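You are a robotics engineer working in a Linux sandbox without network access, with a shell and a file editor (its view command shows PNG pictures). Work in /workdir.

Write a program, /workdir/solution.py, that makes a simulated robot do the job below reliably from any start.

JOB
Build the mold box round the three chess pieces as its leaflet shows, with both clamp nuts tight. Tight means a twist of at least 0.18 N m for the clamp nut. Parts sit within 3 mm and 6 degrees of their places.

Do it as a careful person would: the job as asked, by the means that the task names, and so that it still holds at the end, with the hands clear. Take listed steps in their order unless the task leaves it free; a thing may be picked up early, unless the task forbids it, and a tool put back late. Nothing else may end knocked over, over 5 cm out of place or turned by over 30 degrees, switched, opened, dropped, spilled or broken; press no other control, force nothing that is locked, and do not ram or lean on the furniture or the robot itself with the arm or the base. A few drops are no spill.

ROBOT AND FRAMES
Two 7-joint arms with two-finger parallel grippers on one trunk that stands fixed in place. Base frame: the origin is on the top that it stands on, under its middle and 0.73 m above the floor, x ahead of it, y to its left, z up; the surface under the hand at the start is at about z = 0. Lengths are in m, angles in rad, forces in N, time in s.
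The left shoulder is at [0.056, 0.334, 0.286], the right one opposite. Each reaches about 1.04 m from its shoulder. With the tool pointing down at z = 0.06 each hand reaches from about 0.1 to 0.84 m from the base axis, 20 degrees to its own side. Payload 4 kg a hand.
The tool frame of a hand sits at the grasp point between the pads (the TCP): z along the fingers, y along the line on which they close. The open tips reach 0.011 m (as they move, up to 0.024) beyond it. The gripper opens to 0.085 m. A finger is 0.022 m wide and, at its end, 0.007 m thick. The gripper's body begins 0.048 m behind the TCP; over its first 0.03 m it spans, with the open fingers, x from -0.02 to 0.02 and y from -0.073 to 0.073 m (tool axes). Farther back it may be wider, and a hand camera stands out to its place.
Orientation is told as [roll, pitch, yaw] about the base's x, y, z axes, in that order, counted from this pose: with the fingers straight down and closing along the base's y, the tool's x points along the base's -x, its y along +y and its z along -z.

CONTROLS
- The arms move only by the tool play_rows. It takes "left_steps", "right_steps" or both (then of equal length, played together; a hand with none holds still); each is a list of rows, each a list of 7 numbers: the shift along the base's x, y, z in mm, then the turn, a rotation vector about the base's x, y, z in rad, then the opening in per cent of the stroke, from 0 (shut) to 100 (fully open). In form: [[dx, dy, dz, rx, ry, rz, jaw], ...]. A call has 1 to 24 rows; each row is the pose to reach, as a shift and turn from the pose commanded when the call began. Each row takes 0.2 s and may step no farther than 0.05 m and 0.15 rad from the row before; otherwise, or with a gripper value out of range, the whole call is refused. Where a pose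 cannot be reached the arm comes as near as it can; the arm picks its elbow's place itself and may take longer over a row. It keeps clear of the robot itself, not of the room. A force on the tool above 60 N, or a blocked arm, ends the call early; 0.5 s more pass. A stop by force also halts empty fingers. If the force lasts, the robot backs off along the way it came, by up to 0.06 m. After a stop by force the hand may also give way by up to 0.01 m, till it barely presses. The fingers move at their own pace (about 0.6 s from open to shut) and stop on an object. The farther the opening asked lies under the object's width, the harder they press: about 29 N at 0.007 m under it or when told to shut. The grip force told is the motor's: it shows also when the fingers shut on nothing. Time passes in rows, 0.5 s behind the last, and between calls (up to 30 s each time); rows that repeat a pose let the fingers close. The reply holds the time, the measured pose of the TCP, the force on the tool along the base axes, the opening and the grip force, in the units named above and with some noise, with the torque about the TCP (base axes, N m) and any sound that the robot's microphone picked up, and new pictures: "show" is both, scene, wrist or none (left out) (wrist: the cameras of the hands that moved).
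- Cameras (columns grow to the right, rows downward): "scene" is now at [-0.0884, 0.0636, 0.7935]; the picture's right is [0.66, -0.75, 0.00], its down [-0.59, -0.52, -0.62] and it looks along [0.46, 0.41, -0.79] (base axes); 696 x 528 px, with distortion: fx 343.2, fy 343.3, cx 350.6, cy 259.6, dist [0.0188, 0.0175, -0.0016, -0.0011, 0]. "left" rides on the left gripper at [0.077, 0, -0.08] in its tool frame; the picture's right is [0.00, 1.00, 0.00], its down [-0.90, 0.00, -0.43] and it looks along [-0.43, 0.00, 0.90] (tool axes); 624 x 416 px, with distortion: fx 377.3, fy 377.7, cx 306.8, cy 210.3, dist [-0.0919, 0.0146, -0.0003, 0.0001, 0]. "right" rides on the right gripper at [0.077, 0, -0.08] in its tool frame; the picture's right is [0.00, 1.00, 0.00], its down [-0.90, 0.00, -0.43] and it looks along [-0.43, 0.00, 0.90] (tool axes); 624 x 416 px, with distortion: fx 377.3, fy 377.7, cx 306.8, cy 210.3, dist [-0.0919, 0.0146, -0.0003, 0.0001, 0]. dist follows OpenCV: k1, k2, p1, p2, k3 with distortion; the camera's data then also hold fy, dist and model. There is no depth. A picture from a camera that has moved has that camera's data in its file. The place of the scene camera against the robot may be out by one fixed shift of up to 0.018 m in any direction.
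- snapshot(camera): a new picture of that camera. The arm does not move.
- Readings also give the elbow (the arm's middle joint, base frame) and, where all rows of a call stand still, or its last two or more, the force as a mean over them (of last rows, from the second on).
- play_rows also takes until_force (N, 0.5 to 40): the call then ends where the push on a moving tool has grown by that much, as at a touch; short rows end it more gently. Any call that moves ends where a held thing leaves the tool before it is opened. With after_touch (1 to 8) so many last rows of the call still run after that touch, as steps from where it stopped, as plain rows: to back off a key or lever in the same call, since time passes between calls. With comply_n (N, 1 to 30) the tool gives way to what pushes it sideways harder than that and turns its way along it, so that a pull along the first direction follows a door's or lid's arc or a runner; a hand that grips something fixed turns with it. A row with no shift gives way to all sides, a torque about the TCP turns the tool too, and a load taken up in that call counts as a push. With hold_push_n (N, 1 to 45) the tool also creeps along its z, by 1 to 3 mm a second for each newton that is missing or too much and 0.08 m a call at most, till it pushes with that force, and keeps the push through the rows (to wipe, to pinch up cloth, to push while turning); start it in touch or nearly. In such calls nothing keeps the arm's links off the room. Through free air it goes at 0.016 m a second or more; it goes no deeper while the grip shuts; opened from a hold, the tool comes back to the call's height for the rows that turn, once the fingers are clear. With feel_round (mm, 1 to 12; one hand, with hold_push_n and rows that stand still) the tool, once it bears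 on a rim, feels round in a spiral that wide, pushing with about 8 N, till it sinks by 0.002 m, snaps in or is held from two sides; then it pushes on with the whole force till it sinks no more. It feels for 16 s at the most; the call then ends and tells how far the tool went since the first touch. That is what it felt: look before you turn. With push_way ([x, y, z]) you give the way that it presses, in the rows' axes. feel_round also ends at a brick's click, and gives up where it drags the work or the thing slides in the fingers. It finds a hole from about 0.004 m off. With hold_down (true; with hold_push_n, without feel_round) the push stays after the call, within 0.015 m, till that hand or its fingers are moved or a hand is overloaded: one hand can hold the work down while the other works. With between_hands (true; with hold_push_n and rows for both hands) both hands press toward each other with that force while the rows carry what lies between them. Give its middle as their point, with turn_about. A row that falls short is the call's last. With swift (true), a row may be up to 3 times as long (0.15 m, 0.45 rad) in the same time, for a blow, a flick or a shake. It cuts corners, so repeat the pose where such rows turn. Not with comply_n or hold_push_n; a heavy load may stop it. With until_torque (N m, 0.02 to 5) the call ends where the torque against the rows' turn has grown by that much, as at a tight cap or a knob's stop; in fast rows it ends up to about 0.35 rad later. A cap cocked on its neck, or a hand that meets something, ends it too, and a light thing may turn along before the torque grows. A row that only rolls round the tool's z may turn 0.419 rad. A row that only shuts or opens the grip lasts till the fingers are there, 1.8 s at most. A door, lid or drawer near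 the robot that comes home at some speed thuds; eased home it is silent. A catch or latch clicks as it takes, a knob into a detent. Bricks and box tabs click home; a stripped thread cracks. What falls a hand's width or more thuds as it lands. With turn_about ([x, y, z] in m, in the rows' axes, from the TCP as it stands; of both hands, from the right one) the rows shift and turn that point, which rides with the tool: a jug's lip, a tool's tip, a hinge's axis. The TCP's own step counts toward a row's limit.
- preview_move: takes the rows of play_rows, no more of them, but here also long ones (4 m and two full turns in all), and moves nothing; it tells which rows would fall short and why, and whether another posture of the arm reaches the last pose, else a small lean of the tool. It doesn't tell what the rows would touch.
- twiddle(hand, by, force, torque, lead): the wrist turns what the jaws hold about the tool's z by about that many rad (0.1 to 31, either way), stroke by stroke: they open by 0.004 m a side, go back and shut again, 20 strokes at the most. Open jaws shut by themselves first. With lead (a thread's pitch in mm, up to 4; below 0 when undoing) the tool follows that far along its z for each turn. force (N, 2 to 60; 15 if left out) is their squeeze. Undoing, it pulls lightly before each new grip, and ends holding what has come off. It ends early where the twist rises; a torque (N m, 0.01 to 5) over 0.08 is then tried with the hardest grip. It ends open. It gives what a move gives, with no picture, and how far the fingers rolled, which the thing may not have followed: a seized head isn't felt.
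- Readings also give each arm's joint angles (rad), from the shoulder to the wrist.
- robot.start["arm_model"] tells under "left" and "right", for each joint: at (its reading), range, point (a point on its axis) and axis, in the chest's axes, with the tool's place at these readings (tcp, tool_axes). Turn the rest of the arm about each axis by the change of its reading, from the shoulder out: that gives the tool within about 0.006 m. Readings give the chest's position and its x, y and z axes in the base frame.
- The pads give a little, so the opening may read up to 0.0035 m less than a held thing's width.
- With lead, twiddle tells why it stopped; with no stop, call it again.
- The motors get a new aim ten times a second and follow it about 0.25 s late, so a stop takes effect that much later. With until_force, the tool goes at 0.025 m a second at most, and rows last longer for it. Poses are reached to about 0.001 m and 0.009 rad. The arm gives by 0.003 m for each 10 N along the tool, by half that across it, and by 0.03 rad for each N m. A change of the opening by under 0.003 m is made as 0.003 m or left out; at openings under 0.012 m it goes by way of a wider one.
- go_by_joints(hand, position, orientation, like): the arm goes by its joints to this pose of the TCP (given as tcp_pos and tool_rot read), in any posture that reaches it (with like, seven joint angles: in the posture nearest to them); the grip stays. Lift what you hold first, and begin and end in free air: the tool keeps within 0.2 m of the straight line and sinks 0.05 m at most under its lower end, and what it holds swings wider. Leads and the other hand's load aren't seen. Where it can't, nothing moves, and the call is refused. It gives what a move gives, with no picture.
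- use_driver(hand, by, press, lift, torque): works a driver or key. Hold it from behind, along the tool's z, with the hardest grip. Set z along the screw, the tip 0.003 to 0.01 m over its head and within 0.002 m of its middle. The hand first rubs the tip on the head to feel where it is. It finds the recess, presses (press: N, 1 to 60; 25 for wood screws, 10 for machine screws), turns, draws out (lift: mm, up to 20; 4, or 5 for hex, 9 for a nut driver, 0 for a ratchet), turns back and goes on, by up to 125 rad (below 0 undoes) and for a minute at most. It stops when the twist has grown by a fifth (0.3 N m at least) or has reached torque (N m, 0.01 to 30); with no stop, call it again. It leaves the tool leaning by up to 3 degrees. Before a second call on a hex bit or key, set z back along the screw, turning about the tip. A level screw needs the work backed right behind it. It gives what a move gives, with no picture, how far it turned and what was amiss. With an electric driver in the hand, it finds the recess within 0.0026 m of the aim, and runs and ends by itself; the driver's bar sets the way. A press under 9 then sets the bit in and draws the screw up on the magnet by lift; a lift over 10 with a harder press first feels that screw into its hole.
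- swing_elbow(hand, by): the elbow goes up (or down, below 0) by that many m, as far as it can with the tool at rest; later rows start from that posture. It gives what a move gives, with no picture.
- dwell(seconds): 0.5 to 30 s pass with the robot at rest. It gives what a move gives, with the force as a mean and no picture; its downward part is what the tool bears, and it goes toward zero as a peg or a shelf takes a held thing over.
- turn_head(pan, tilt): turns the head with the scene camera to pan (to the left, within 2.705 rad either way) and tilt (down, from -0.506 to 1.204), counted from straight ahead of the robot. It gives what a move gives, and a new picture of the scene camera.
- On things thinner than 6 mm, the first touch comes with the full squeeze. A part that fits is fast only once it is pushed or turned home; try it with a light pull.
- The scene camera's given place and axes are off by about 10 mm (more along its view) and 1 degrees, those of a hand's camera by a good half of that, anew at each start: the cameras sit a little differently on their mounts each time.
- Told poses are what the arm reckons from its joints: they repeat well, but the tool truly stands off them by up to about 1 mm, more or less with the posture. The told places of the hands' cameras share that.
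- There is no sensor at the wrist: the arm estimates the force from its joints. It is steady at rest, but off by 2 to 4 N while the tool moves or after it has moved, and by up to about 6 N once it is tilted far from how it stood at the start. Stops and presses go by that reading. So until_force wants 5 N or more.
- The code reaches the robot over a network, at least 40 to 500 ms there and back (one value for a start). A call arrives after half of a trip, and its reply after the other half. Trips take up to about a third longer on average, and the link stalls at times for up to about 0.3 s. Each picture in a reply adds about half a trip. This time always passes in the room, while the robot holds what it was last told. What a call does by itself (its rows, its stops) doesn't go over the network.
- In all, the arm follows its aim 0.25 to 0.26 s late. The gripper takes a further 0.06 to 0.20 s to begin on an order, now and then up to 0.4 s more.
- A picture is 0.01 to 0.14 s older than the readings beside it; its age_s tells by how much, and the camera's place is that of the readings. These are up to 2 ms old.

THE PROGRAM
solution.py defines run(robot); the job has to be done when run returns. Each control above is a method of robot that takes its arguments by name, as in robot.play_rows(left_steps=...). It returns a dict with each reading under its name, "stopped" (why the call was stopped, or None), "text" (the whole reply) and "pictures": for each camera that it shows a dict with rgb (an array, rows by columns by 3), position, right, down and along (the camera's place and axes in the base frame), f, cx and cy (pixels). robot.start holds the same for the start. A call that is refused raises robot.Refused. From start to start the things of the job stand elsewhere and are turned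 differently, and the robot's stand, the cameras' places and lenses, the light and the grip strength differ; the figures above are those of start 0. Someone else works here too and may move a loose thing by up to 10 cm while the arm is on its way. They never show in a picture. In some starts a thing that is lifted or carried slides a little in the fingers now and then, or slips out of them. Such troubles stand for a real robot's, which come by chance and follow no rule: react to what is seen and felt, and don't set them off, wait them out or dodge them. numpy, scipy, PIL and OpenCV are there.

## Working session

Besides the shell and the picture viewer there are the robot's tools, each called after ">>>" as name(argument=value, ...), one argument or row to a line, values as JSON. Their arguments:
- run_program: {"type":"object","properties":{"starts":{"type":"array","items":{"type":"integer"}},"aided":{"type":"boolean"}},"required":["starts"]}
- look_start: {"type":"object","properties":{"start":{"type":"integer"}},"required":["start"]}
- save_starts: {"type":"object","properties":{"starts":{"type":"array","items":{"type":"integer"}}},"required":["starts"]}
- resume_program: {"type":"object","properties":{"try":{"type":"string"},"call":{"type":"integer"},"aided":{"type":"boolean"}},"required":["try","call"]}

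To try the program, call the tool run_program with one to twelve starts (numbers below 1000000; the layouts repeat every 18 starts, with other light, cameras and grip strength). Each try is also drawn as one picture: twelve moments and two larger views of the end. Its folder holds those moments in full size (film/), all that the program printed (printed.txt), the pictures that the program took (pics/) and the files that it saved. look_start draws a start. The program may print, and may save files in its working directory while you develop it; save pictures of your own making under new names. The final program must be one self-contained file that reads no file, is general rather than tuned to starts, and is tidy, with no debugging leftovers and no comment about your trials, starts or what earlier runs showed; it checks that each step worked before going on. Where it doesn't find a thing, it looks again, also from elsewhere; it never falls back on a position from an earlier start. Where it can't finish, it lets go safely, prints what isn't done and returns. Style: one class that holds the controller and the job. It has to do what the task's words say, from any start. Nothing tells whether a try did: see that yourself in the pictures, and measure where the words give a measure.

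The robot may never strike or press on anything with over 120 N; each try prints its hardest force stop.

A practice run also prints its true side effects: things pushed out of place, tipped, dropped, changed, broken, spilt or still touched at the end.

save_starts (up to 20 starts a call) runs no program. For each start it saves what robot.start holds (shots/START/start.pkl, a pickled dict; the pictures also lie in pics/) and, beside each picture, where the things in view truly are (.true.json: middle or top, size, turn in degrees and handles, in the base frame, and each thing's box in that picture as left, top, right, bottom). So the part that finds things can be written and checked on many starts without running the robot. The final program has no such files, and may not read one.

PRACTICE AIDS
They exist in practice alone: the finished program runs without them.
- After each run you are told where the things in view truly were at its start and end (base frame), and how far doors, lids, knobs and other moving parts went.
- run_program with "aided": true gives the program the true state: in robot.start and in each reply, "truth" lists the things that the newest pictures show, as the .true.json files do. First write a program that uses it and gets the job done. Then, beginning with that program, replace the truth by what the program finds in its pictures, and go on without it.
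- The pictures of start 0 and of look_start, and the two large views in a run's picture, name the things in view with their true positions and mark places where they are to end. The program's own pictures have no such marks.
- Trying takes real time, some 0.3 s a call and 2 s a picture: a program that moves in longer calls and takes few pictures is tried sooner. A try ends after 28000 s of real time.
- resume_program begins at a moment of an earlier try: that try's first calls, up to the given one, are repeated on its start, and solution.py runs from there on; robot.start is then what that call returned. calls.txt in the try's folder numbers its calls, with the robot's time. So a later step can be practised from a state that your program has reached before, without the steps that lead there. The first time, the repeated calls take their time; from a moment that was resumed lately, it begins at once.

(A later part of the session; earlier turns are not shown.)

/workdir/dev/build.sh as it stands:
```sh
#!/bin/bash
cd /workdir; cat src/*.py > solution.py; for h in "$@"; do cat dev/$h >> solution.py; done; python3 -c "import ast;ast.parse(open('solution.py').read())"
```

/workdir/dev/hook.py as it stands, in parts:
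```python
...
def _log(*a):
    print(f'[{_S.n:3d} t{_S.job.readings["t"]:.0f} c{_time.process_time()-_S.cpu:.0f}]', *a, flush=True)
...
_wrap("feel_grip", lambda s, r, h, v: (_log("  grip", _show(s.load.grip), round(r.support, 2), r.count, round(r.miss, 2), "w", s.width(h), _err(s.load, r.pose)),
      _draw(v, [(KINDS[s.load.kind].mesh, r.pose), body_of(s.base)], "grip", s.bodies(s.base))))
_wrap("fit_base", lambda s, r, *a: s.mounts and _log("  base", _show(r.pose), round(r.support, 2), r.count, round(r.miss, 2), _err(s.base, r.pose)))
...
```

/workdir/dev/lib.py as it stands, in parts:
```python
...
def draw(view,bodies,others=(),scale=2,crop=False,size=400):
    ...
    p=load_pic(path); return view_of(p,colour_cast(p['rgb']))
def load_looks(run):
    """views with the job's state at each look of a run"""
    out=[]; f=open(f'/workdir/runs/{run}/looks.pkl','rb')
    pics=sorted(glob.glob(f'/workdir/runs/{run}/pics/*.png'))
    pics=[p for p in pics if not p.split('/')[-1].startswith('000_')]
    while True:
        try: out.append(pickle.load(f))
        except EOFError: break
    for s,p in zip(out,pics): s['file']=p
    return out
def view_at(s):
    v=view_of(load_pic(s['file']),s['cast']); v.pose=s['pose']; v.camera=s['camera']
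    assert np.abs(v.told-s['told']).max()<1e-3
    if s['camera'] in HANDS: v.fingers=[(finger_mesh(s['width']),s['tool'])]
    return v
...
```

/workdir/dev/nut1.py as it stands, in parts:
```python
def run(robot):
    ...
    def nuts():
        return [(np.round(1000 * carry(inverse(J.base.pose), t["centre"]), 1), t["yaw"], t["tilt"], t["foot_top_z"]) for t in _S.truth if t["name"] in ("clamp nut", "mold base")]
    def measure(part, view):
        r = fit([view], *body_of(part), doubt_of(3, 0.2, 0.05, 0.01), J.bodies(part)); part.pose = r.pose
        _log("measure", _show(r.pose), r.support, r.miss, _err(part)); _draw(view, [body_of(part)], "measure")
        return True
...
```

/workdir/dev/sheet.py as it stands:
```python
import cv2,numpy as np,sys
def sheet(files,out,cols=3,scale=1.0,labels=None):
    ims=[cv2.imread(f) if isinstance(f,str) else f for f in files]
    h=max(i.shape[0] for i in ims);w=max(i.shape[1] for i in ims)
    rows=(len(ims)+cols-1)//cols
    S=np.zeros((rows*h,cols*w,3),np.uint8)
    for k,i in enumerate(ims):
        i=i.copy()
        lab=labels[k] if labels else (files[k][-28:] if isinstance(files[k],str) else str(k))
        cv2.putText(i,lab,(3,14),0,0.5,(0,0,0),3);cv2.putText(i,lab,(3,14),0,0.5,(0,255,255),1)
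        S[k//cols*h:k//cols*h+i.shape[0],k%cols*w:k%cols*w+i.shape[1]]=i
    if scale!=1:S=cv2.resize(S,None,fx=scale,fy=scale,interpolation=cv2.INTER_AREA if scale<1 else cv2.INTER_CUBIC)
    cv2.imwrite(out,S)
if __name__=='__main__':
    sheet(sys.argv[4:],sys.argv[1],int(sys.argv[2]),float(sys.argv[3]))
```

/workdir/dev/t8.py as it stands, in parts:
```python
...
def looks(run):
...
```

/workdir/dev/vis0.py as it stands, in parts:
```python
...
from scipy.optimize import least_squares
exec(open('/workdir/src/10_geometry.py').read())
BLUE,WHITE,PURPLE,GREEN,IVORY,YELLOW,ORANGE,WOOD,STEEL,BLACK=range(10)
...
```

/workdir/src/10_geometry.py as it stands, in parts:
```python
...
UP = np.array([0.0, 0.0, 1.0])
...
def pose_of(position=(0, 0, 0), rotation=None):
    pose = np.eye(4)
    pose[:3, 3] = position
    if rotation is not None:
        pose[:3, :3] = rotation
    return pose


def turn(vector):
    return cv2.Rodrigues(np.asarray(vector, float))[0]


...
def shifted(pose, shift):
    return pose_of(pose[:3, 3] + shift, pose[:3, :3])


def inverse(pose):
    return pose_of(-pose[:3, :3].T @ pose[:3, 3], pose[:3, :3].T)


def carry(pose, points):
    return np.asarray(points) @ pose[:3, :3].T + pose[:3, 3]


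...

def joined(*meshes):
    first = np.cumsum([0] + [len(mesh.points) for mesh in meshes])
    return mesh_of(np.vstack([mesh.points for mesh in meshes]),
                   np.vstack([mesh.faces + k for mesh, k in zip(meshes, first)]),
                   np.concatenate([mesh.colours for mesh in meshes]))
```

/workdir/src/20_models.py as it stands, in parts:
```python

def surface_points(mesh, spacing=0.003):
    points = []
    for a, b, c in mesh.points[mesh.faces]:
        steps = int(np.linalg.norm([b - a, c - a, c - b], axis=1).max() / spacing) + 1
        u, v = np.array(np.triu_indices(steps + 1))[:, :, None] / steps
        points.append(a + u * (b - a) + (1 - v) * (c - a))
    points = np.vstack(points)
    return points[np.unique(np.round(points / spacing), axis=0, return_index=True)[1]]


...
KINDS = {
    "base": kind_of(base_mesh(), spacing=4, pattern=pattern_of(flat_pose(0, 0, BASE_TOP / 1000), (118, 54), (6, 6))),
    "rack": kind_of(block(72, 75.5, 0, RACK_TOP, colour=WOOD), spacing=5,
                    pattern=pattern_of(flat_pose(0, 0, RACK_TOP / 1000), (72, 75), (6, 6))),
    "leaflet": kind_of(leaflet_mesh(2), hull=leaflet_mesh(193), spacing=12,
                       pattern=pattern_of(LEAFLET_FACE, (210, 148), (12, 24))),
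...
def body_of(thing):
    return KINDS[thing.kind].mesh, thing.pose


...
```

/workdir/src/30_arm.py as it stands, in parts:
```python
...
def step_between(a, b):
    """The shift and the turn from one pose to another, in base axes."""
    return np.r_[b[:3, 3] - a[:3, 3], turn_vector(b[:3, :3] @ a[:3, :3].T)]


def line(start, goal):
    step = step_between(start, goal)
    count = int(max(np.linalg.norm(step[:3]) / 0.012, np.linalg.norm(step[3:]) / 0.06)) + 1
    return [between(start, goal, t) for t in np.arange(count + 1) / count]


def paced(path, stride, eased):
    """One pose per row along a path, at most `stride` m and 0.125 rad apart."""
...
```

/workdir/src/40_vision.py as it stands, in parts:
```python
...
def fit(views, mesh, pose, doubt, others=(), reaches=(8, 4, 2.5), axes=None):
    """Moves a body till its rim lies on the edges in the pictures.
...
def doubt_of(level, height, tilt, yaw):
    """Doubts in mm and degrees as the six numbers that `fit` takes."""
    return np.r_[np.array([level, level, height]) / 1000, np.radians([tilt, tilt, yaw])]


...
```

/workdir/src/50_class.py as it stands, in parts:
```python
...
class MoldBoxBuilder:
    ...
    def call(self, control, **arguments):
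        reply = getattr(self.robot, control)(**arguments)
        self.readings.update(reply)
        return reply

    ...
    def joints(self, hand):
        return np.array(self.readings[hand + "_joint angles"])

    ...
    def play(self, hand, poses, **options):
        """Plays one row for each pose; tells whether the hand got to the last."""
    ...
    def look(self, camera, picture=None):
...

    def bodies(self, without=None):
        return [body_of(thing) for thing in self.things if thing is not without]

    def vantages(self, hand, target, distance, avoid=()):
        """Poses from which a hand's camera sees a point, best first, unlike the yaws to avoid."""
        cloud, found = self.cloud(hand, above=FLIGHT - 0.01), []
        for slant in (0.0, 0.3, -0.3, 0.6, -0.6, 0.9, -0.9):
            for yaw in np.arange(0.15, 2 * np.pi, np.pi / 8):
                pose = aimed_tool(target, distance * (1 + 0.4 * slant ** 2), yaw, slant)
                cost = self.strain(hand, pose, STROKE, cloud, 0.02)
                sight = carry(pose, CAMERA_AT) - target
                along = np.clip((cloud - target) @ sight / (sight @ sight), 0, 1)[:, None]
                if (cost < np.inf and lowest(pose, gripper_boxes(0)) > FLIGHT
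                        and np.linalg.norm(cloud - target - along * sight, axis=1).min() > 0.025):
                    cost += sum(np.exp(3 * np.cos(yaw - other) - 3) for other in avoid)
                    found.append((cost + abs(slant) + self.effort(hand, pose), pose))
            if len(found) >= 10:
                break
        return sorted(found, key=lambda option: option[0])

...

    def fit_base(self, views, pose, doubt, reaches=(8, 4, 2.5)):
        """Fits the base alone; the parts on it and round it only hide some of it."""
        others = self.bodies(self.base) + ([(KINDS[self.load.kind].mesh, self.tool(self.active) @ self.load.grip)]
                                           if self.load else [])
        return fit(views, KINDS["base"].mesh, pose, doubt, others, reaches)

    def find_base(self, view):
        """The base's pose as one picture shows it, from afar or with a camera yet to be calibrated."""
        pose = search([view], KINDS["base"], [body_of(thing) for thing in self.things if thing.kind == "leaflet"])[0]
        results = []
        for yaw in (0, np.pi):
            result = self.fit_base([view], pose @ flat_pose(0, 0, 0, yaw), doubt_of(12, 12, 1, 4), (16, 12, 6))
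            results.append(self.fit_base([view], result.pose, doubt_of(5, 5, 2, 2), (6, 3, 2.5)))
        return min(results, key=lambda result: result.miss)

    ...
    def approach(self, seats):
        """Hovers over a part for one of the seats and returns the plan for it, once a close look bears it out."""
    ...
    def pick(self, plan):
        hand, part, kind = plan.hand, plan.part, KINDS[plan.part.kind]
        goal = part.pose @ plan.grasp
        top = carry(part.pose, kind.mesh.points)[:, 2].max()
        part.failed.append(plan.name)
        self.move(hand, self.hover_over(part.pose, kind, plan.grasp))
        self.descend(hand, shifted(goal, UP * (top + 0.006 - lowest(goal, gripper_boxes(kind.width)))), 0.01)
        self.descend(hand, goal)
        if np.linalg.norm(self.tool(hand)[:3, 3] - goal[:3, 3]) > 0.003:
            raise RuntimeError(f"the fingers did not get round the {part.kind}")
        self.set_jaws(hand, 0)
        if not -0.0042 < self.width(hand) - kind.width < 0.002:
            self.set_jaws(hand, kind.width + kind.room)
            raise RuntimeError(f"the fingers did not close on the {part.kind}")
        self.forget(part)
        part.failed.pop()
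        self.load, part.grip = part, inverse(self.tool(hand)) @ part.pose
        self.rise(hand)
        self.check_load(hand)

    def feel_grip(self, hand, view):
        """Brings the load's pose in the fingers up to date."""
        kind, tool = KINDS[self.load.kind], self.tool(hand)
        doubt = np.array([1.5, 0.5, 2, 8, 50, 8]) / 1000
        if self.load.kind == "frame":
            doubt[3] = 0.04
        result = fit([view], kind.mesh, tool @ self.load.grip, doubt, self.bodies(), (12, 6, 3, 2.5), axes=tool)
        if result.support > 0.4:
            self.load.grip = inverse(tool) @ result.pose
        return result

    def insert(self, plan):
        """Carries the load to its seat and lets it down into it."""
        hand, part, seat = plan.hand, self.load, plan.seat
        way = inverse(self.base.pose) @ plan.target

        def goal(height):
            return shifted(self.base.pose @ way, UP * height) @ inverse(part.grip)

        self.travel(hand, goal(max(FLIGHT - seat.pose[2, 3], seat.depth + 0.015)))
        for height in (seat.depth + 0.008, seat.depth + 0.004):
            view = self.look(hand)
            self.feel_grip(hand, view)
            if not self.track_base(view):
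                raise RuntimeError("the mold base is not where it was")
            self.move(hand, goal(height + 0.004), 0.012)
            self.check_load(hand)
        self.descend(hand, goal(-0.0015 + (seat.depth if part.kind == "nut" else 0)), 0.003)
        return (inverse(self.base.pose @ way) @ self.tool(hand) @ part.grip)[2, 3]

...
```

View /workdir/v/a.png

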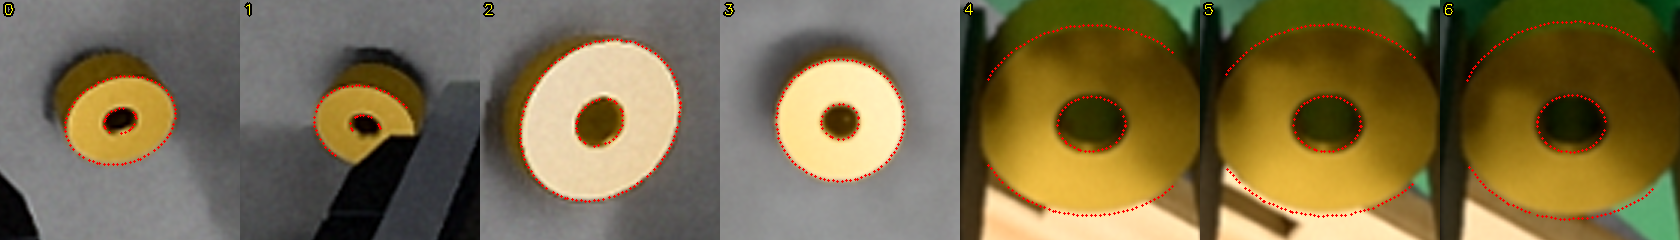

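```bash
cd /workdir; python - <<'E'
p='src/50_class.py'; s=open(p).read()
a=s.index("    def fit_base("); b=s.index("    def find_base(")
s=s[:a]+'''    def fit_base(self, views, pose, doubt, reaches=(8, 4, 2.5)):
        """Fits the base together with the posts and the frame on it; other things only hide some of it."""
        seats = [seat for step in self.steps for seat in step if seat.part and seat.kind in ("post", "frame")]
        mesh = joined(KINDS["base"].mesh, *(moved(KINDS[seat.kind].mesh, seat.pose) for seat in seats))
        return fit(views, mesh, pose, doubt, self.bodies(self.base, *(seat.part for seat in seats)), reaches)

'''+s[b:]
a=s.index("    def bodies("); b=s.index("    def vantages(")
s=s[:a]+'''    def bodies(self, *without):
        if self.load:
            self.load.pose = self.tool(self.active) @ self.load.grip
        return [body_of(thing) for thing in self.things + [self.load]
                if thing and not any(thing is other for other in without)]

'''+s[b:]
a=s.index("    def feel_grip("); b=s.index("    def insert(")
s=s[:a]+'''    def feel_grip(self, hand, view):
        """Brings the load's pose in the fingers up to date."""
        kind, tool = KINDS[self.load.kind], self.tool(hand)
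        result = fit([view], kind.face, tool @ self.load.taken, np.array([1.5, 1.5, 0.4, 3, 3, 3]) / 1000,
                     self.bodies(self.load), axes=tool)
        if result.support > 0.4:
            self.load.grip = inverse(tool) @ result.pose
        return result

'''+s[b:]
s=s.replace("        self.load, part.grip = part, inverse(self.tool(hand)) @ part.pose\n","        self.load = part\n        part.grip = part.taken = inverse(self.tool(hand)) @ part.pose\n")
open(p,'w').write(s)
p='src/10_geometry.py'; s=open(p).read()
a=s.index("def joined("); b=s.index("def surface_points(")
s=s[:a]+'''def joined(*meshes):
    firsts = np.cumsum([(0, 0)] + [(len(mesh.points), len(mesh.faces)) for mesh in meshes], axis=0)
    return SimpleNamespace(points=np.vstack([mesh.points for mesh in meshes]),
                           faces=np.vstack([mesh.faces + first[0] for mesh, first in zip(meshes, firsts)]),
                           edges=np.vstack([mesh.edges + first.repeat(2) for mesh, first in zip(meshes, firsts)]),
                           colours=np.concatenate([mesh.colours for mesh in meshes]))


def moved(mesh, pose):
    return SimpleNamespace(**{**vars(mesh), "points": carry(pose, mesh.points)})


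'''+s[b:]
open(p,'w').write(s)
p='dev/nut1.py'; s=open(p).read()
s=s.replace("r = fit([view], *body_of(part), doubt_of(3","r = fit([view], KINDS['nut'].face, part.pose, doubt_of(3")
a=s.index("    try:")
s=s[:a]+'''    def state(tag):
        J.look(hand); _log(tag, nuts(), np.array(J.readings[hand + "_tcp_pos"]) * 1000, J.readings[hand + "_tool_rot"], J.readings[hand + "_ft_force"], J.readings[hand + "_moment"], J.joints(hand)[6])
    try:
        plan = J.approach(J.steps[4]); J.pick(plan); J.insert(plan); hand = plan.hand
        state("inserted")
        J.play(hand, paced(line(J.tool(hand), shifted(J.tool(hand), -0.008 * UP)), 0.001, False), until_force=5)
        state("touched")
        J.call("dwell", seconds=0.5); state("dwell")
        for k in range(3):
            t = J.tool(hand)
            J.play(hand, [t @ pose_of((0, 0, 0), turn((0, 0, a))) for a in np.arange(1, 4) * 0.3], hold_push_n=6)
            print(J.readings["text"][-200:]); state("rolled")
            if abs(J.joints(hand)[6]) > 2.0 and k: break
        for k in range(12):
            r = J.call("twiddle", hand=hand, by=6.28, force=20, torque=0.25, lead=1.0)
            print(r["text"][-150:]); state("twiddled")
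            if r["stopped"]: break
    except Exception: _tb.print_exc(file=__import__("sys").stdout)
'''
open(p,'w').write(s)
E
sed -i 's/_draw(v, \[(KINDS\[s.load.kind\].mesh, r.pose), body_of(s.base)\], "grip", s.bodies(s.base))/_draw(v, [(KINDS[s.load.kind].face, r.pose)], "grip", s.bodies(s.load))/' dev/hook.py
dev/build.sh hook.py nut1.py; python -c "
import pickle; s=pickle.load(open('shots/7/start.pkl','rb')); print(s['arm_model']['right']['range'])"
```

```text
[[-3.05433, 3.05433], [-2.19911, 2.19911], [-3.05433, 3.05433], [0.03491, 2.53073], [-3.05433, 3.05433], [-2.04204, 2.04204], [-3.05433, 3.05433]]Traceback (most recent call last):
  File "<stdin>", line 32, in <module>
ValueError: substring not found
```

>>> resume_program(
  try="006_start7",
  call=298,
  aided=true,
)

```text
start 7: the program ran to its end; ended at 687 s after 15 calls; force stops 0; side effects: cm nut1 is still touched; picture: runs/010_start7/film.png
truly, at the start (base frame, m): mold base middle [0.378, 0.015, 0.049], turned -100.0 degrees; resin rook middle [0.155, -0.151, 0.025], turned 108.0 degrees; resin bishop middle [0.418, -0.313, 0.028], turned 27.0 degrees; resin pawn middle [0.356, -0.145, 0.022], turned 154.0 degrees; corner post middle [0.305, -0.14, 0.035], turned -131.0 degrees; corner post middle [0.195, -0.235, 0.035], turned -8.0 degrees; corner post middle [0.218, -0.114, 0.035], turned 91.0 degrees; corner post middle [0.282, -0.24, 0.035], turned 35.0 degrees; long wall middle [0.375, 0.325, 0.035], turned 0.0 degrees; long wall middle [0.375, 0.245, 0.035], turned 0.0 degrees; short wall middle [0.375, 0.285, 0.035], turned 0.0 degrees; short wall middle [0.375, 0.205, 0.035], turned 0.0 degrees; top frame middle [0.23, 0.03, 0.016], turned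 -90.0 degrees; clamp nut middle [0.106, -0.015, 0.007], turned -118.0 degrees; clamp nut middle [0.235, 0.293, 0.007], turned 151.0 degrees; leaflet middle [0.593, 0.002, 0.133], turned -88.0 degrees
truly, at the end (base frame, m): mold base middle [0.378, 0.016, 0.049], turned -101.0 degrees; resin rook middle [0.385, 0.054, 0.036], turned 114.0 degrees; resin bishop middle [0.376, 0.014, 0.039], turned 32.0 degrees; resin pawn middle [0.37, -0.022, 0.033], turned 113.0 degrees; corner post middle [0.33, -0.044, 0.043], turned -11.0 degrees; corner post middle [0.354, 0.09, 0.043], turned -100.0 degrees; corner post middle [0.4, -0.057, 0.043], turned 79.0 degrees; corner post middle [0.425, 0.077, 0.043], turned 169.0 degrees; long wall middle [0.342, 0.024, 0.047], turned -100.0 degrees; long wall middle [0.413, 0.01, 0.047], turned -101.0 degrees; short wall middle [0.391, 0.083, 0.047], turned -11.0 degrees; top frame middle [0.378, 0.017, 0.082], turned -101.0 degrees; clamp nut middle [0.106, -0.015, 0.007], turned -118.0 degrees; clamp nut middle [0.397, 0.115, 0.119], turned 112.0 degrees; leaflet middle [0.593, 0.002, 0.133], turned -88.0 degrees
[  3 t656 c0] unwind left [-1.557  0.22   0.072  1.246 -0.012  1.677  0.021]
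[  4 t658 c3] plan nut (np.float64(1.52), ('right', np.float64(0.0), 11), array([0.235, 0.293]), array([-0.102,  0.   ]))
[  7 t670 c3] travel right [0.235 0.293 0.139] [0.   0.   2.88] J [ 1.18  0.97 -0.29  0.88  0.24  1.31 -1.67]
[  8 t670 c3] measure [234.1 291.5  -0.1] [ 0.  0. -0.] 0.7211538461538461 0.707970850418464 err [-0.9 -1.5 -0.1] yaw -151 tilt 0
[  8 t670 c5] plan nut (np.float64(1.37), ('right', np.float64(0.0), 11), array([0.234, 0.292]), array([-0.102,  0.   ]))
[ 13 t684 c5] picked nut width 0.0256 grip [ 0.2 -0.2 27.7] [-180.    -0.   -15.4]
[ 14 t686 c5] travel right [0.396 0.116 0.14 ] [0.   0.   2.16] J [ 0.87  0.74 -0.09  1.33  0.07  1.07 -1.94]
[ 15 t686 c5]   grip [ 1.9  1.3 28. ] [-180.     0.1  -15.4] 0.92 131 0.27 w 0.0256 err [-0.2 -1.3 -0.3] yaw -152 tilt 0
Traceback (most recent call last):
  File "solution.py", line 1504, in run
    plan = J.approach(J.steps[4]); J.pick(plan); J.insert(plan); hand = plan.hand
                                                 ~~~~~~~~^^^^^^
  File "solution.py", line 1452, in new
    t = _time.process_time(); r = old(self, *a, **k); _S.cpu += _time.process_time() - _time.process_time()
                                  ~~~^^^^^^^^^^^^^^^
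  File "solution.py", line 1365, in insert
    if not self.track_base(view):
           ~~~~~~~~~~~~~~~^^^^^^
  File "solution.py", line 1218, in track_base
    result = self.fit_base([view], self.base.pose, doubt_of(2, 0.4, 0.1, 1))
  File "solution.py", line 1452, in new
    t = _time.process_time(); r = old(self, *a, **k); _S.cpu += _time.process_time() - _time.process_time()
                                  ~~~^^^^^^^^^^^^^^^
  File "solution.py", line 1049, in fit_base
    mesh = joined(KINDS["base"].mesh, *(moved(KINDS[seat.kind].mesh, seat.pose) for seat in seats))
  File "solution.py", line 1049, in <genexpr>
    mesh = joined(KINDS["base"].mesh, *(moved(KINDS[seat.kind].mesh, seat.pose) for seat in seats))
                                        ^^^^^
NameError: name 'moved' is not defined
```

```bash
cd /workdir; grep -n "^def " src/10_geometry.py | tail -4; head -20 src/20_models.py; python - <<'E'
p='src/20_models.py'; s=open(p).read()
a=s.index("def surface_points("); b=s.index("\n\n# -----")
fn=s[a:b]; s=s[:a].rstrip('\n')+s[b:] if a>5 else s[b:]
open(p,'w').write(s)
p='src/10_geometry.py'; s=open(p).read()
a=s.index("def joined(")
s=s[:a]+'''def joined(*meshes):
    firsts = np.cumsum([(0, 0)] + [(len(mesh.points), len(mesh.faces)) for mesh in meshes], axis=0)
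    return SimpleNamespace(points=np.vstack([mesh.points for mesh in meshes]),
                           faces=np.vstack([mesh.faces + first[0] for mesh, first in zip(meshes, firsts)]),
                           edges=np.vstack([mesh.edges + first.repeat(2) for mesh, first in zip(meshes, firsts)]),
                           colours=np.concatenate([mesh.colours for mesh in meshes]))


def moved(mesh, pose):
    return SimpleNamespace(**{**vars(mesh), "points": carry(pose, mesh.points)})


'''+fn
open(p,'w').write(s)
p='dev/nut1.py'; s=open(p).read()
s=s.replace("r = fit([view], *body_of(part), doubt_of(3","r = fit([view], KINDS['nut'].face, part.pose, doubt_of(3")
a=s.index("    try:")
s=s[:a]+'''    def state(tag):
        J.look(hand); _log(tag, nuts(), np.array(J.readings[hand + "_tcp_pos"]) * 1000, J.readings[hand + "_tool_rot"], J.readings[hand + "_ft_force"], J.readings[hand + "_moment"], J.joints(hand)[6])
    try:
        plan = J.approach(J.steps[4]); J.pick(plan); J.insert(plan); hand = plan.hand
        state("inserted")
        J.play(hand, paced(line(J.tool(hand), shifted(J.tool(hand), -0.008 * UP)), 0.001, False), until_force=5)
        state("touched")
        J.call("dwell", seconds=0.5); state("dwell")
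        for k in range(3):
            t = J.tool(hand)
            J.play(hand, [t @ pose_of((0, 0, 0), turn((0, 0, a))) for a in np.arange(1, 4) * 0.3], hold_push_n=6)
            print(J.readings["text"][-200:]); state("rolled")
            if abs(J.joints(hand)[6]) > 2.0 and k: break
        for k in range(12):
            r = J.call("twiddle", hand=hand, by=6.28, force=20, torque=0.25, lead=1.0)
            print(r["text"][-150:]); state("twiddled")
            if r["stopped"]: break
    except Exception: _tb.print_exc(file=__import__("sys").stdout)
'''
open(p,'w').write(s)
E
dev/build.sh hook.py nut1.py; python -c "import solution" ; head -12 src/20_models.py; tail -12 src/10_geometry.py
```

```text
96:def block(half_x, half_y, low, high, x=0.0, y=0.0, *, colour):
101:def turned(profile, x=0.0, y=0.0, sides=32):
106:def mesh_of(points, faces, colours):
112:def joined(*meshes):


def surface_points(mesh, spacing=0.003):
    points = []
    for a, b, c in mesh.points[mesh.faces]:
        steps = int(np.linalg.norm([b - a, c - a, c - b], axis=1).max() / spacing) + 1
        u, v = np.array(np.triu_indices(steps + 1))[:, :, None] / steps
        points.append(a + u * (b - a) + (1 - v) * (c - a))
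    points = np.vstack(points)
    return points[np.unique(np.round(points / spacing), axis=0, return_index=True)[1]]


# ----------------------------------------------------------------------------
# The kit. Shapes are given in mm, with the origin in the middle of the underside.
# ----------------------------------------------------------------------------

BLUE, WHITE, PURPLE, GREEN, IVORY, YELLOW, ORANGE, WOOD, SHINY, STEEL, BLACK, PAPER = range(12)

BASE_TOP, POCKET_FLOOR, SOCKET_FLOOR, WALL_TOP, FRAME_TOP, STUD_TOP = 16, 11, 8, 78, 86, 97
SOCKET_X, SOCKET_Y, STUD_X = 68, 36, 102


# ----------------------------------------------------------------------------
# The kit. Shapes are given in mm, with the origin in the middle of the underside.
# ----------------------------------------------------------------------------

BLUE, WHITE, PURPLE, GREEN, IVORY, YELLOW, ORANGE, WOOD, SHINY, STEEL, BLACK, PAPER = range(12)

BASE_TOP, POCKET_FLOOR, SOCKET_FLOOR, WALL_TOP, FRAME_TOP, STUD_TOP = 16, 11, 8, 78, 86, 97
SOCKET_X, SOCKET_Y, STUD_X = 68, 36, 102
POCKETS = {"rook": (-39, 18.4), "bishop": (2, 15.9), "pawn": (39, 13.4)}
CORNERS = ((-1, -1), (1, -1), (1, 1), (-1, 1))
def moved(mesh, pose):
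    return SimpleNamespace(**{**vars(mesh), "points": carry(pose, mesh.points)})


def surface_points(mesh, spacing=0.003):
    points = []
    for a, b, c in mesh.points[mesh.faces]:
        steps = int(np.linalg.norm([b - a, c - a, c - b], axis=1).max() / spacing) + 1
        u, v = np.array(np.triu_indices(steps + 1))[:, :, None] / steps
        points.append(a + u * (b - a) + (1 - v) * (c - a))
    points = np.vstack(points)
    return points[np.unique(np.round(points / spacing), axis=0, return_index=True)[1]]
```

>>> resume_program(
  try="006_start7",
  call=298,
  aided=true,
)

```text
start 7: the program ran to its end; ended at 1021 s after 48 calls; force stops 0; side effects: none; picture: runs/011_start7/film.png
truly, at the start (base frame, m): mold base middle [0.378, 0.015, 0.049], turned -100.0 degrees; resin rook middle [0.155, -0.151, 0.025], turned 108.0 degrees; resin bishop middle [0.418, -0.313, 0.028], turned 27.0 degrees; resin pawn middle [0.356, -0.145, 0.022], turned 154.0 degrees; corner post middle [0.305, -0.14, 0.035], turned -131.0 degrees; corner post middle [0.195, -0.235, 0.035], turned -8.0 degrees; corner post middle [0.218, -0.114, 0.035], turned 91.0 degrees; corner post middle [0.282, -0.24, 0.035], turned 35.0 degrees; long wall middle [0.375, 0.325, 0.035], turned 0.0 degrees; long wall middle [0.375, 0.245, 0.035], turned 0.0 degrees; short wall middle [0.375, 0.285, 0.035], turned 0.0 degrees; short wall middle [0.375, 0.205, 0.035], turned 0.0 degrees; top frame middle [0.23, 0.03, 0.016], turned -90.0 degrees; clamp nut middle [0.106, -0.015, 0.007], turned -118.0 degrees; clamp nut middle [0.235, 0.293, 0.007], turned 151.0 degrees; leaflet middle [0.593, 0.002, 0.133], turned -88.0 degrees
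truly, at the end (base frame, m): mold base middle [0.379, 0.016, 0.049], turned -102.0 degrees; resin rook middle [0.387, 0.054, 0.036], turned 114.0 degrees; resin bishop middle [0.379, 0.014, 0.039], turned 31.0 degrees; resin pawn middle [0.371, -0.022, 0.033], turned 112.0 degrees; corner post middle [0.33, -0.043, 0.043], turned -12.0 degrees; corner post middle [0.357, 0.09, 0.043], turned -102.0 degrees; corner post middle [0.401, -0.058, 0.043], turned 78.0 degrees; corner post middle [0.428, 0.075, 0.043], turned 168.0 degrees; long wall middle [0.344, 0.024, 0.047], turned -101.0 degrees; long wall middle [0.414, 0.009, 0.047], turned -101.0 degrees; short wall middle [0.393, 0.083, 0.047], turned -11.0 degrees; short wall middle [0.366, -0.051, 0.047], turned -12.0 degrees; top frame middle [0.379, 0.018, 0.094], turned -102.0 degrees; clamp nut middle [0.106, -0.015, 0.007], turned -118.0 degrees; clamp nut middle [0.4, 0.116, 0.089], turned -110.0 degrees; leaflet middle [0.593, 0.002, 0.133], turned -88.0 degrees
1, -261.8,    7. ]), -118.0, 0, [0.0, 0.014]), (array([-102.9,    2.6,   94. ]), 8.0, 0, [0.087, 0.101])] [398.2 116.9 114.5] [0.043, 0.01, -2.77] [0.3, -0.7, -0.6] [0.17, 0.13, 0.04] -0.59
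[-0.0001, -0.0, 0.2859]
chest axes: [[1.0, 0.0, 0.0], [0.0, 1.0, 0.0], [0.0, 0.0, 1.0]]
head pan, tilt: [-0.749, 1.0]
fingers rolled: 6.283
strokes: 4
[ 40 t905 c6] twiddled [(array([-0.9,  1.1, 49. ]), -101.0, 0, [0.0, 0.097]), (array([  79.1, -261.8,    7. ]), -118.0, 0, [0.0, 0.014]), (array([-102.9,    2.6,   93. ]), 9.0, 0, [0.086, 0.1])] [398.8 117.  114. ] [0.046, 0.009, -2.757] [-0.2, -1.1, -1.1] [0.14, -0.01, 0.08] -0.583
[-0.0001, -0.0, 0.2859]
chest axes: [[1.0, 0.0, 0.0], [0.0, 1.0, 0.0], [0.0, 0.0, 1.0]]
head pan, tilt: [-0.749, 1.0]
fingers rolled: 6.283
strokes: 4
[ 42 t939 c6] twiddled [(array([-0.9,  1.1, 49. ]), -101.0, 0, [0.0, 0.097]), (array([  79.1, -261.8,    7. ]), -118.0, 0, [0.0, 0.014]), (array([-102.9,    2.6,   92. ]), 8.0, 0, [0.085, 0.099])] [398.3 117.  113.2] [0.045, 0.01, -2.765] [0.1, -1.8, -1.7] [0.33, 0.1, 0.07] -0.572
[-0.0001, -0.0, 0.2859]
chest axes: [[1.0, 0.0, 0.0], [0.0, 1.0, 0.0], [0.0, 0.0, 1.0]]
head pan, tilt: [-0.749, 1.0]
fingers rolled: 6.283
strokes: 4
[ 44 t972 c6] twiddled [(array([-0.9,  1.1, 49. ]), -101.0, 0, [0.0, 0.097]), (array([  79.1, -261.8,    7. ]), -118.0, 0, [0.0, 0.014]), (array([-102.9,    2.6,   91. ]), 9.0, 0, [0.084, 0.098])] [399.1 116.8 112.5] [0.045, 0.01, -2.759] [0.0, -1.1, -0.7] [0.27, -0.11, 0.1] -0.592
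[-0.0001, -0.0, 0.2859]
chest axes: [[1.0, 0.0, 0.0], [0.0, 1.0, 0.0], [0.0, 0.0, 1.0]]
head pan, tilt: [-0.749, 1.0]
fingers rolled: 6.283
strokes: 4
[ 46 t1005 c6] twiddled [(array([-0.9,  1.1, 49. ]), -101.0, 0, [0.0, 0.097]), (array([  79.1, -261.8,    7. ]), -118.0, 0, [0.0, 0.014]), (array([-103. ,    3.6,   90. ]), 8.0, 0, [0.083, 0.097])] [399.1 117.1 110.9] [0.061, 0.012, -2.765] [0.2, -0.2, -1.1] [0.1, -0.08, 0.07] -0.62
[ 47 t1005 c6]    stopped twiddle the twist at the wrist rose to the torque asked for [0.3984, 0.118, 0.1102] [1.1, -1.3, -2.9] 0.0384
.0, 0.0], [0.0, 0.0, 1.0]]
head pan, tilt: [-0.749, 1.0]
fingers rolled: 2.251
strokes: 3
stopped: the twist at the wrist rose to the torque asked for
[ 48 t1021 c7] twiddled [(array([-0.9,  1.1, 49. ]), -102.0, 0, [0.0, 0.097]), (array([  79.1, -261.8,    7. ]), -118.0, 0, [0.0, 0.014]), (array([-103. ,    3.6,   89. ]), -110.0, 0, [0.082, 0.096])] [398.4 118.  110.2] [0.009, 0.068, 2.182] [1.1, -1.3, -2.9] [0.2, 0.21, -0.04] -1.763
```

```bash
cd /workdir; grep "^\[ *[0-9]* t\|^stopped\|^fingers\|^strokes" runs/011_start7/printed.txt | sed 's/(array(\[  7[0-9. ]*, -261[^)]*)[^)]*), //; s/array//g' | cut -c1-300
```

```text
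[  3 t656 c0] unwind left [-1.555  0.22   0.079  1.246 -0.019  1.681  0.031]
[  4 t658 c3] plan nut (np.float64(1.52), ('right', np.float64(0.0), 11), ([0.235, 0.293]), ([-0.102,  0.   ]))
[  7 t671 c3] travel right [0.235 0.293 0.139] [0.   0.   2.88] J [ 1.2   0.97 -0.26  0.87  0.23  1.32 -1.67]
[  8 t671 c4] measure [235.2 291.4  -0.1] [-0. -0. -0.] 1.0 0.1165100244618443 err [ 0.2 -1.6 -0.1] yaw -151 tilt 0
[  8 t671 c5] plan nut (np.float64(1.37), ('right', np.float64(0.0), 11), ([0.235, 0.291]), ([-0.102,  0.   ]))
[ 13 t684 c5] picked nut width 0.0256 grip [-0.5 -0.1 27.3] [-179.9   -0.1  -15.1]
[ 14 t687 c5] travel right [0.397 0.116 0.139] [0.   0.   2.17] J [ 0.87  0.74 -0.1   1.33  0.08  1.08 -1.96]
[ 15 t687 c5]   grip [-0.2  1.1 27.4] [-179.8   -0.   -15.1] 0.92 135 0.27 w 0.0256 err [-0.1 -1.6 -0.2] yaw -152 tilt 0
[ 15 t687 c5]   base [378.   15.3  -0.4] [   0.1   -0.  -100.5] 0.8 384 0.55 err [-0.  -0.6 -0.9] yaw 1 tilt 0
[ 17 t688 c5]   grip [-0.2  1.2 27.4] [-179.8   -0.   -15.1] 0.88 130 0.38 w 0.0256 err [-0.7 -1.8 -1. ] yaw -152 tilt 0
[ 17 t688 c5]   base [377.8  15.3  -0.6] [   0.1   -0.  -100.4] 0.78 395 0.58 err [-0.3 -0.7 -1.1] yaw 1 tilt 0
[ 19 t691 c6] inserted nut 0.009618680050285482 [0.5, -0.9, -1.0]
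[ 20 t691 c6] inserted [(([-0.7,  0.1, 49. ]), -101.0, 0, [0.0, 0.097]), (([-103.5,    0.5,  103. ]), 112.0, 0, [0.096, 0.11])] [397.8 116.  123. ] [-0.002, 0.003, 2.176] [0.5, -0.9, -1.0] [0.38, 0.09, 0.22] -1.946
[ 21 t691 c6]    stopped play_rows stopped in row 5 (right hand): the force on the tool changed by as much as was asked; the commanded pose now lies on the row's line, as far along as the tool got [0.3973, 0.1161, 0.1219] [0.1, -1.1, -0.9] 0.0256
[ 22 t693 c6] touched [(([-0.7,  0.1, 49. ]), -101.0, 0, [0.0, 0.097]), (([-103.5,    0.5,  102. ]), 112.0, 0, [0.095, 0.109])] [397.3 116.1 121.9] [0.0, 0.003, 2.176] [0.1, -1.1, -0.9] [0.42, 0.15, 0.07] -1.946
[ 24 t694 c6] dwell [(([-0.7,  0.1, 49. ]), -101.0, 0, [0.0, 0.097]), (([-103.5,    0.5,  102. ]), 112.0, 0, [0.095, 0.11])] [397.3 116.1 122.3] [0.0, 0.003, 2.176] [-0.1, -1.2, -1.1] [0.4, 0.17, 0.07] -1.946
[ 26 t697 c6] rolled [(([-1.7, -0.1, 49. ]), -101.0, 0, [0.0, 0.097]), (([-103.5,    0.5,   99. ]), 60.0, 0, [0.092, 0.106])] [397.2 116.2 118.8] [0.002, 0.002, 1.27] [-3.7, -4.9, 4.8] [0.18, -0.12, -0.01] -2.704
[ 28 t699 c6] rolled [(([-1.7, -0.1, 49. ]), -101.0, 0, [0.0, 0.097]), (([-103.5,    0.5,   99. ]), 9.0, 0, [0.092, 0.106])] [396.9 116.6 118.6] [0.002, 0.004, 0.375] [-0.9, -2.8, 3.5] [0.5, 0.36, 0.15] -3.081
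fingers rolled: 6.283
strokes: 4
[ 30 t739 c6] twiddled [(([-1.7, -0.1, 49. ]), -101.0, 0, [0.0, 0.097]), (([-103.7,    1.4,   98. ]), 9.0, 0, [0.091, 0.105])] [397.5 117.  117.9] [0.021, 0.002, -2.764] [0.3, -1.8, -1.7] [0.41, 0.02, 0.02] -0.463
fingers rolled: 6.283
strokes: 4
[ 32 t772 c6] twiddled [(([-1.7, -0.1, 49. ]), -101.0, 0, [0.0, 0.097]), (([-103.7,    1.4,   97. ]), 9.0, 0, [0.09, 0.104])] [397.8 116.6 117.7] [0.033, 0.007, -2.765] [-1.0, 0.0, -0.8] [0.11, -0.18, 0.19] -0.538
fingers rolled: 6.283
strokes: 4
[ 34 t804 c6] twiddled [(([-0.7,  0.1, 49. ]), -101.0, 0, [0.0, 0.097]), (([-102.7,    1.6,   96. ]), 9.0, 0, [0.089, 0.103])] [397.6 117.1 117.5] [0.045, 0.01, -2.765] [-0.6, -2.0, -1.5] [0.49, 0.0, 0.04] -0.583
fingers rolled: 6.283
strokes: 4
[ 36 t838 c6] twiddled [(([-0.9,  1.1, 49. ]), -101.0, 0, [0.0, 0.097]), (([-102.7,    1.6,   95. ]), 8.0, 0, [0.088, 0.102])] [397.9 116.8 115.9] [0.043, 0.01, -2.768] [0.3, -1.2, -0.4] [0.41, 0.16, 0.08] -0.586
fingers rolled: 6.283
strokes: 4
[ 38 t871 c6] twiddled [(([-0.9,  1.1, 49. ]), -101.0, 0, [0.0, 0.097]), (([-102.9,    2.6,   94. ]), 8.0, 0, [0.087, 0.101])] [398.2 116.9 114.5] [0.043, 0.01, -2.77] [0.3, -0.7, -0.6] [0.17, 0.13, 0.04] -0.59
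fingers rolled: 6.283
strokes: 4
[ 40 t905 c6] twiddled [(([-0.9,  1.1, 49. ]), -101.0, 0, [0.0, 0.097]), (([-102.9,    2.6,   93. ]), 9.0, 0, [0.086, 0.1])] [398.8 117.  114. ] [0.046, 0.009, -2.757] [-0.2, -1.1, -1.1] [0.14, -0.01, 0.08] -0.583
fingers rolled: 6.283
strokes: 4
[ 42 t939 c6] twiddled [(([-0.9,  1.1, 49. ]), -101.0, 0, [0.0, 0.097]), (([-102.9,    2.6,   92. ]), 8.0, 0, [0.085, 0.099])] [398.3 117.  113.2] [0.045, 0.01, -2.765] [0.1, -1.8, -1.7] [0.33, 0.1, 0.07] -0.572
fingers rolled: 6.283
strokes: 4
[ 44 t972 c6] twiddled [(([-0.9,  1.1, 49. ]), -101.0, 0, [0.0, 0.097]), (([-102.9,    2.6,   91. ]), 9.0, 0, [0.084, 0.098])] [399.1 116.8 112.5] [0.045, 0.01, -2.759] [0.0, -1.1, -0.7] [0.27, -0.11, 0.1] -0.592
fingers rolled: 6.283
strokes: 4
[ 46 t1005 c6] twiddled [(([-0.9,  1.1, 49. ]), -101.0, 0, [0.0, 0.097]), (([-103. ,    3.6,   90. ]), 8.0, 0, [0.083, 0.097])] [399.1 117.1 110.9] [0.061, 0.012, -2.765] [0.2, -0.2, -1.1] [0.1, -0.08, 0.07] -0.62
[ 47 t1005 c6]    stopped twiddle the twist at the wrist rose to the torque asked for [0.3984, 0.118, 0.1102] [1.1, -1.3, -2.9] 0.0384
fingers rolled: 2.251
strokes: 3
stopped: the twist at the wrist rose to the torque asked for
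[ 48 t1021 c7] twiddled [(([-0.9,  1.1, 49. ]), -102.0, 0, [0.0, 0.097]), (([-103. ,    3.6,   89. ]), -110.0, 0, [0.082, 0.096])] [398.4 118.  110.2] [0.009, 0.068, 2.182] [1.1, -1.3, -2.9] [0.2, 0.21, -0.04] -1.763
```

```bash
cd /workdir/runs/011_start7; ls pics/*right.png | wc -l; python ../../dev/sheet.py ../../v/a.png 2 0.9 $(ls pics/*right.png | tail -7 | sed -n '1p;3p;5p;7p')
cd /workdir
```

```text
18
```

View /workdir/v/a.png

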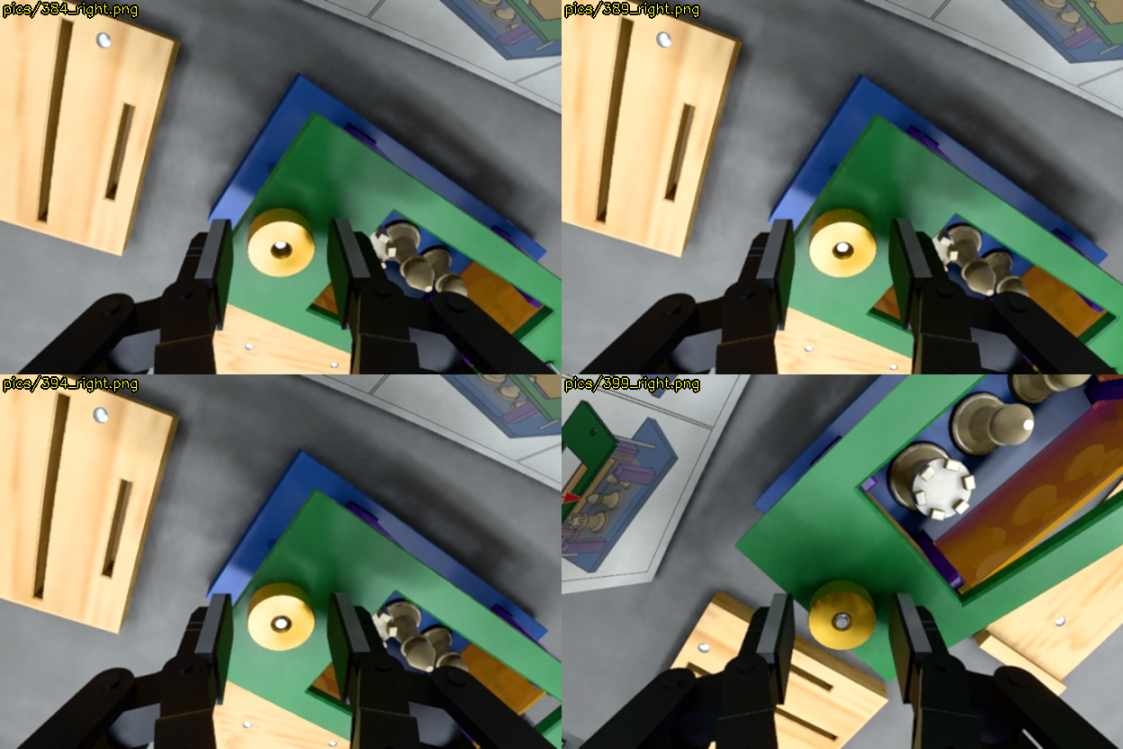

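```bash
cd /workdir; python - <<'E'
p='dev/lib.py'; s=open(p).read()
a=s.index("def load_looks("); b=s.index("def view_at(")
s=s[:a]+'''def load_looks(run):
    """views with the job's state at each look of a run"""
    run=glob.glob(f'/workdir/runs/{run}*')[0]
    out=[]; f=open(f'{run}/looks.pkl','rb')
    pics={p[:-5]+'.png':json.load(open(p))['position'] for p in sorted(glob.glob(f'{run}/pics/*.json')) if 'true' not in p}
    used=set()
    while True:
        try: s=pickle.load(f)
        except EOFError: break
        c=[p for p,q in pics.items() if np.abs(np.array(q)-s['told'][:3,3]).max()<1e-6 and s['camera'] in p.split('/')[-1]]
        s['file']=([p for p in c if p not in used and '/000_' not in p] or c)[0]; used.add(s['file']); out.append(s)
    return out
'''+s[b:]
open(p,'w').write(s)
E
cd dev; cat > t9.py <<'E'
from lib import *
M=pickle.load(open('ba.pkl','rb'))['mounts']
ims=[]; last=None
for run in ('006','011'):
  for s in load_looks(run):
    if not s['load'] or (run=='011' and s['n']>20): continue
    v=view_at(s); v.pose=v.told@M[v.camera]; k=KINDS[s['load']['kind']]; tool=s['tool']
    if last is None or s['n']-last>2 or s['n']<last: g=s['load']['grip']
    last=s['n']
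    others=[(KINDS[t['kind']].mesh,shifted(t['pose'],UP*0.002*(t['pose'][2,3]>0.005 and run=='006'))) for t in s['things']]
    a=fit([v],k.face,tool@g,np.array([1.5,1.5,0.4,3,3,3])/1000,others,axes=tool)
    b=fit([v],k.face,tool@g,np.array([4,1.5,5,10,80,10])/1000,others,(16,8,4,2.5),axes=tool)
    def d(r): 
        x=step_between(g,inverse(tool)@r.pose); return f'{np.round(x[:3]*1000,1)} {np.round(np.degrees(x[3:]),1)} {r.support:.2f} {r.miss:.2f} {r.count}'
    print(s['n'],v.camera,s['load']['kind'].ljust(10),d(a),' | ',d(b))
    ims.append(draw(v,[(k.face,b.pose)],others,crop=True,size=270))
sheet(ims,'../v/a.png',7,1)
E
python t9.py
```

```text
97 left rook       [0.  0.2 1.3] [ 0.  -0.2  0. ] 0.74 0.69 168  |  [-0.8  0.2  3.3] [-1.   1.8  0.3] 0.72 0.61 170
99 left rook       [0.3 0.1 1.3] [-0.1 -0.2 -0. ] 0.53 1.02 197  |  [-1.3  0.5  3.9] [-1.1  0.3 -0.1] 0.69 0.77 200
119 right bishop     [0.9 0.4 0.3] [ 0.2 -0.1  0. ] 0.90 0.29 105  |  [0.7 0.4 0.8] [ 0.2 -0.   0.3] 0.90 0.30 107
121 right bishop     [0.9 0.3 0.6] [ 0.1 -0.1  0. ] 0.81 0.71 95  |  [-0.2  0.3  2.8] [0.3 0.4 0.4] 0.78 0.70 97
136 right pawn       [ 0.2 -0.2  0.6] [ 0.2 -0.2 -0. ] 1.00 0.18 96  |  [ 0.1 -0.2  0.3] [ 0.2 -1.  -0. ] 1.00 0.17 94
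138 right pawn       [0.4 0.2 0.3] [ 0.1 -0.  -0. ] 0.81 0.47 96  |  [-4.9  0.5  6.8] [-0.4  0.5 -0.1] 0.59 0.94 88
153 right post       [ 1.1 -0.5  0.1] [ 0.2 -0.2 -0.1] 0.98 0.15 105  |  [ 1.8 -0.5 -1.2] [ 0.3 -0.6 -0.4] 1.00 0.11 106
155 right post       [ 0.9 -0.8  0.5] [ 0.3 -0.3 -0.2] 0.98 0.20 131  |  [ 1.1 -0.8  0. ] [ 0.4 -0.5 -0.5] 0.99 0.16 134
175 left post       [-0.1  0.3 -0.2] [ 0.1 -0.1  0.1] 0.89 0.34 161  |  [ 0.3  0.3 -1. ] [ 0.2 -0.5  0.4] 0.88 0.32 165
177 left post       [-0.2 -0.2  0.1] [-0.1  0.   0.1] 0.98 0.18 120  |  [-0.5 -0.2  0.6] [-0.2  0.3  0.4] 0.97 0.18 123
193 left post       [ 0.8 -0.1 -0.2] [-0.2  0.2  0.2] 0.96 0.25 165  |  [ 0.5 -0.2  0.5] [-0.2  0.5  0.7] 0.98 0.23 164
195 left post       [ 0.3 -0.1  0.1] [-0.  -0.1  0.1] 1.00 0.10 163  |  [ 0.3 -0.1  0. ] [-0.  -0.1  0.1] 1.00 0.10 164
210 left post       [-0.2  0.4 -0.1] [ 0.2 -0.  -0. ] 0.80 0.51 164  |  [ 1.7  0.4 -3.1] [ 0.2  2.9 -0. ] 0.84 0.48 164
212 left post       [0.1 0.2 0. ] [0.1 0.  0. ] 0.84 0.43 165  |  [ 0.2  0.2 -0.2] [0.2 0.2 0.2] 0.79 0.51 166
227 left short wall [-1.  -0.1 -0. ] [-0.2 -0.  -0.1] 0.87 0.45 155  |  [-2.5 -0.4  4.9] [-0.5  0.9  0. ] 0.88 0.45 154
229 left short wall [-1.1 -0.1  0.2] [-0.2 -0.1  0.1] 0.81 0.48 153  |  [-8.7 -2.6 26.8] [-1.   4.1  2.2] 0.88 0.44 142
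243 left short wall [-1.2 -0.1  0.2] [-0.2 -0.1  0.1] 0.78 0.39 154  |  [-0.3 -1.8 -2.3] [ 0.1 -1.1  3. ] 0.72 0.64 152
245 left short wall [-0.7 -0.6  0.2] [0.1 0.  0.3] 0.60 0.80 154  |  [-1.  -1.7 -0.1] [ 0.1 -1.3  2.9] 0.74 0.59 152
259 left long wall  [ 0.3 -0.9  0.6] [ 1.4 -0.2  0.3] 0.80 0.66 286  |  [-1.2 -2.1 10.3] [ 2.1 -0.3  0.3] 0.84 0.50 281
261 left long wall  [-0.2 -1.3  0.6] [ 1.5 -0.2  0.5] 0.73 0.74 279  |  [-2.6 -2.6 10.5] [ 2.3 -1.2  0.3] 0.88 0.47 280
275 left long wall  [-1.6  0.1 -0. ] [ 0.  -0.  -0.2] 0.86 0.36 266  |  [-1.2 -0.7 -2.4] [1.6 0.8 0.4] 0.71 0.71 266
277 left long wall  [-1.2  0.2 -0.1] [-0.1  0.1 -0.2] 0.99 0.15 274  |  [-1.8  0.1  3.2] [ 0.7 -1.8 -0.3] 0.88 0.32 280
291 left frame      [ 0.2  0.6 -0.1] [ 0. -0.  0.] 0.85 0.36 150  |  [ 0.1  0.6 -0.7] [ 0.1 -0.3  0. ] 0.87 0.36 150
293 left frame      [0.5 0.3 0.1] [ 0.  -0.1  0.1] 0.88 0.35 149  |  [ 0.4  0.3 -0.5] [ 0.  -0.6  0. ] 0.88 0.35 149
15 right nut        [ 0.2  1.2 -0. ] [ 0.1 -0.   0. ] 0.92 0.27 136  |  [ 5.1  1.  -6.5] [  0.  -11.6   0. ] 0.58 0.95 134
17 right nut        [0.2 1.3 0. ] [0.1 0.  0. ] 0.88 0.38 130  |  [ 7.4  0.7 -7.7] [ 1.4  5.3 -0.3] 0.62 0.90 129
20 right nut        [-0.3 -0.2 -0. ] [-0. -0.  0.] 0.97 0.19 126  |  [-0.4 -0.2  0. ] [-0.1 -0.2  0.1] 0.97 0.19 125
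```

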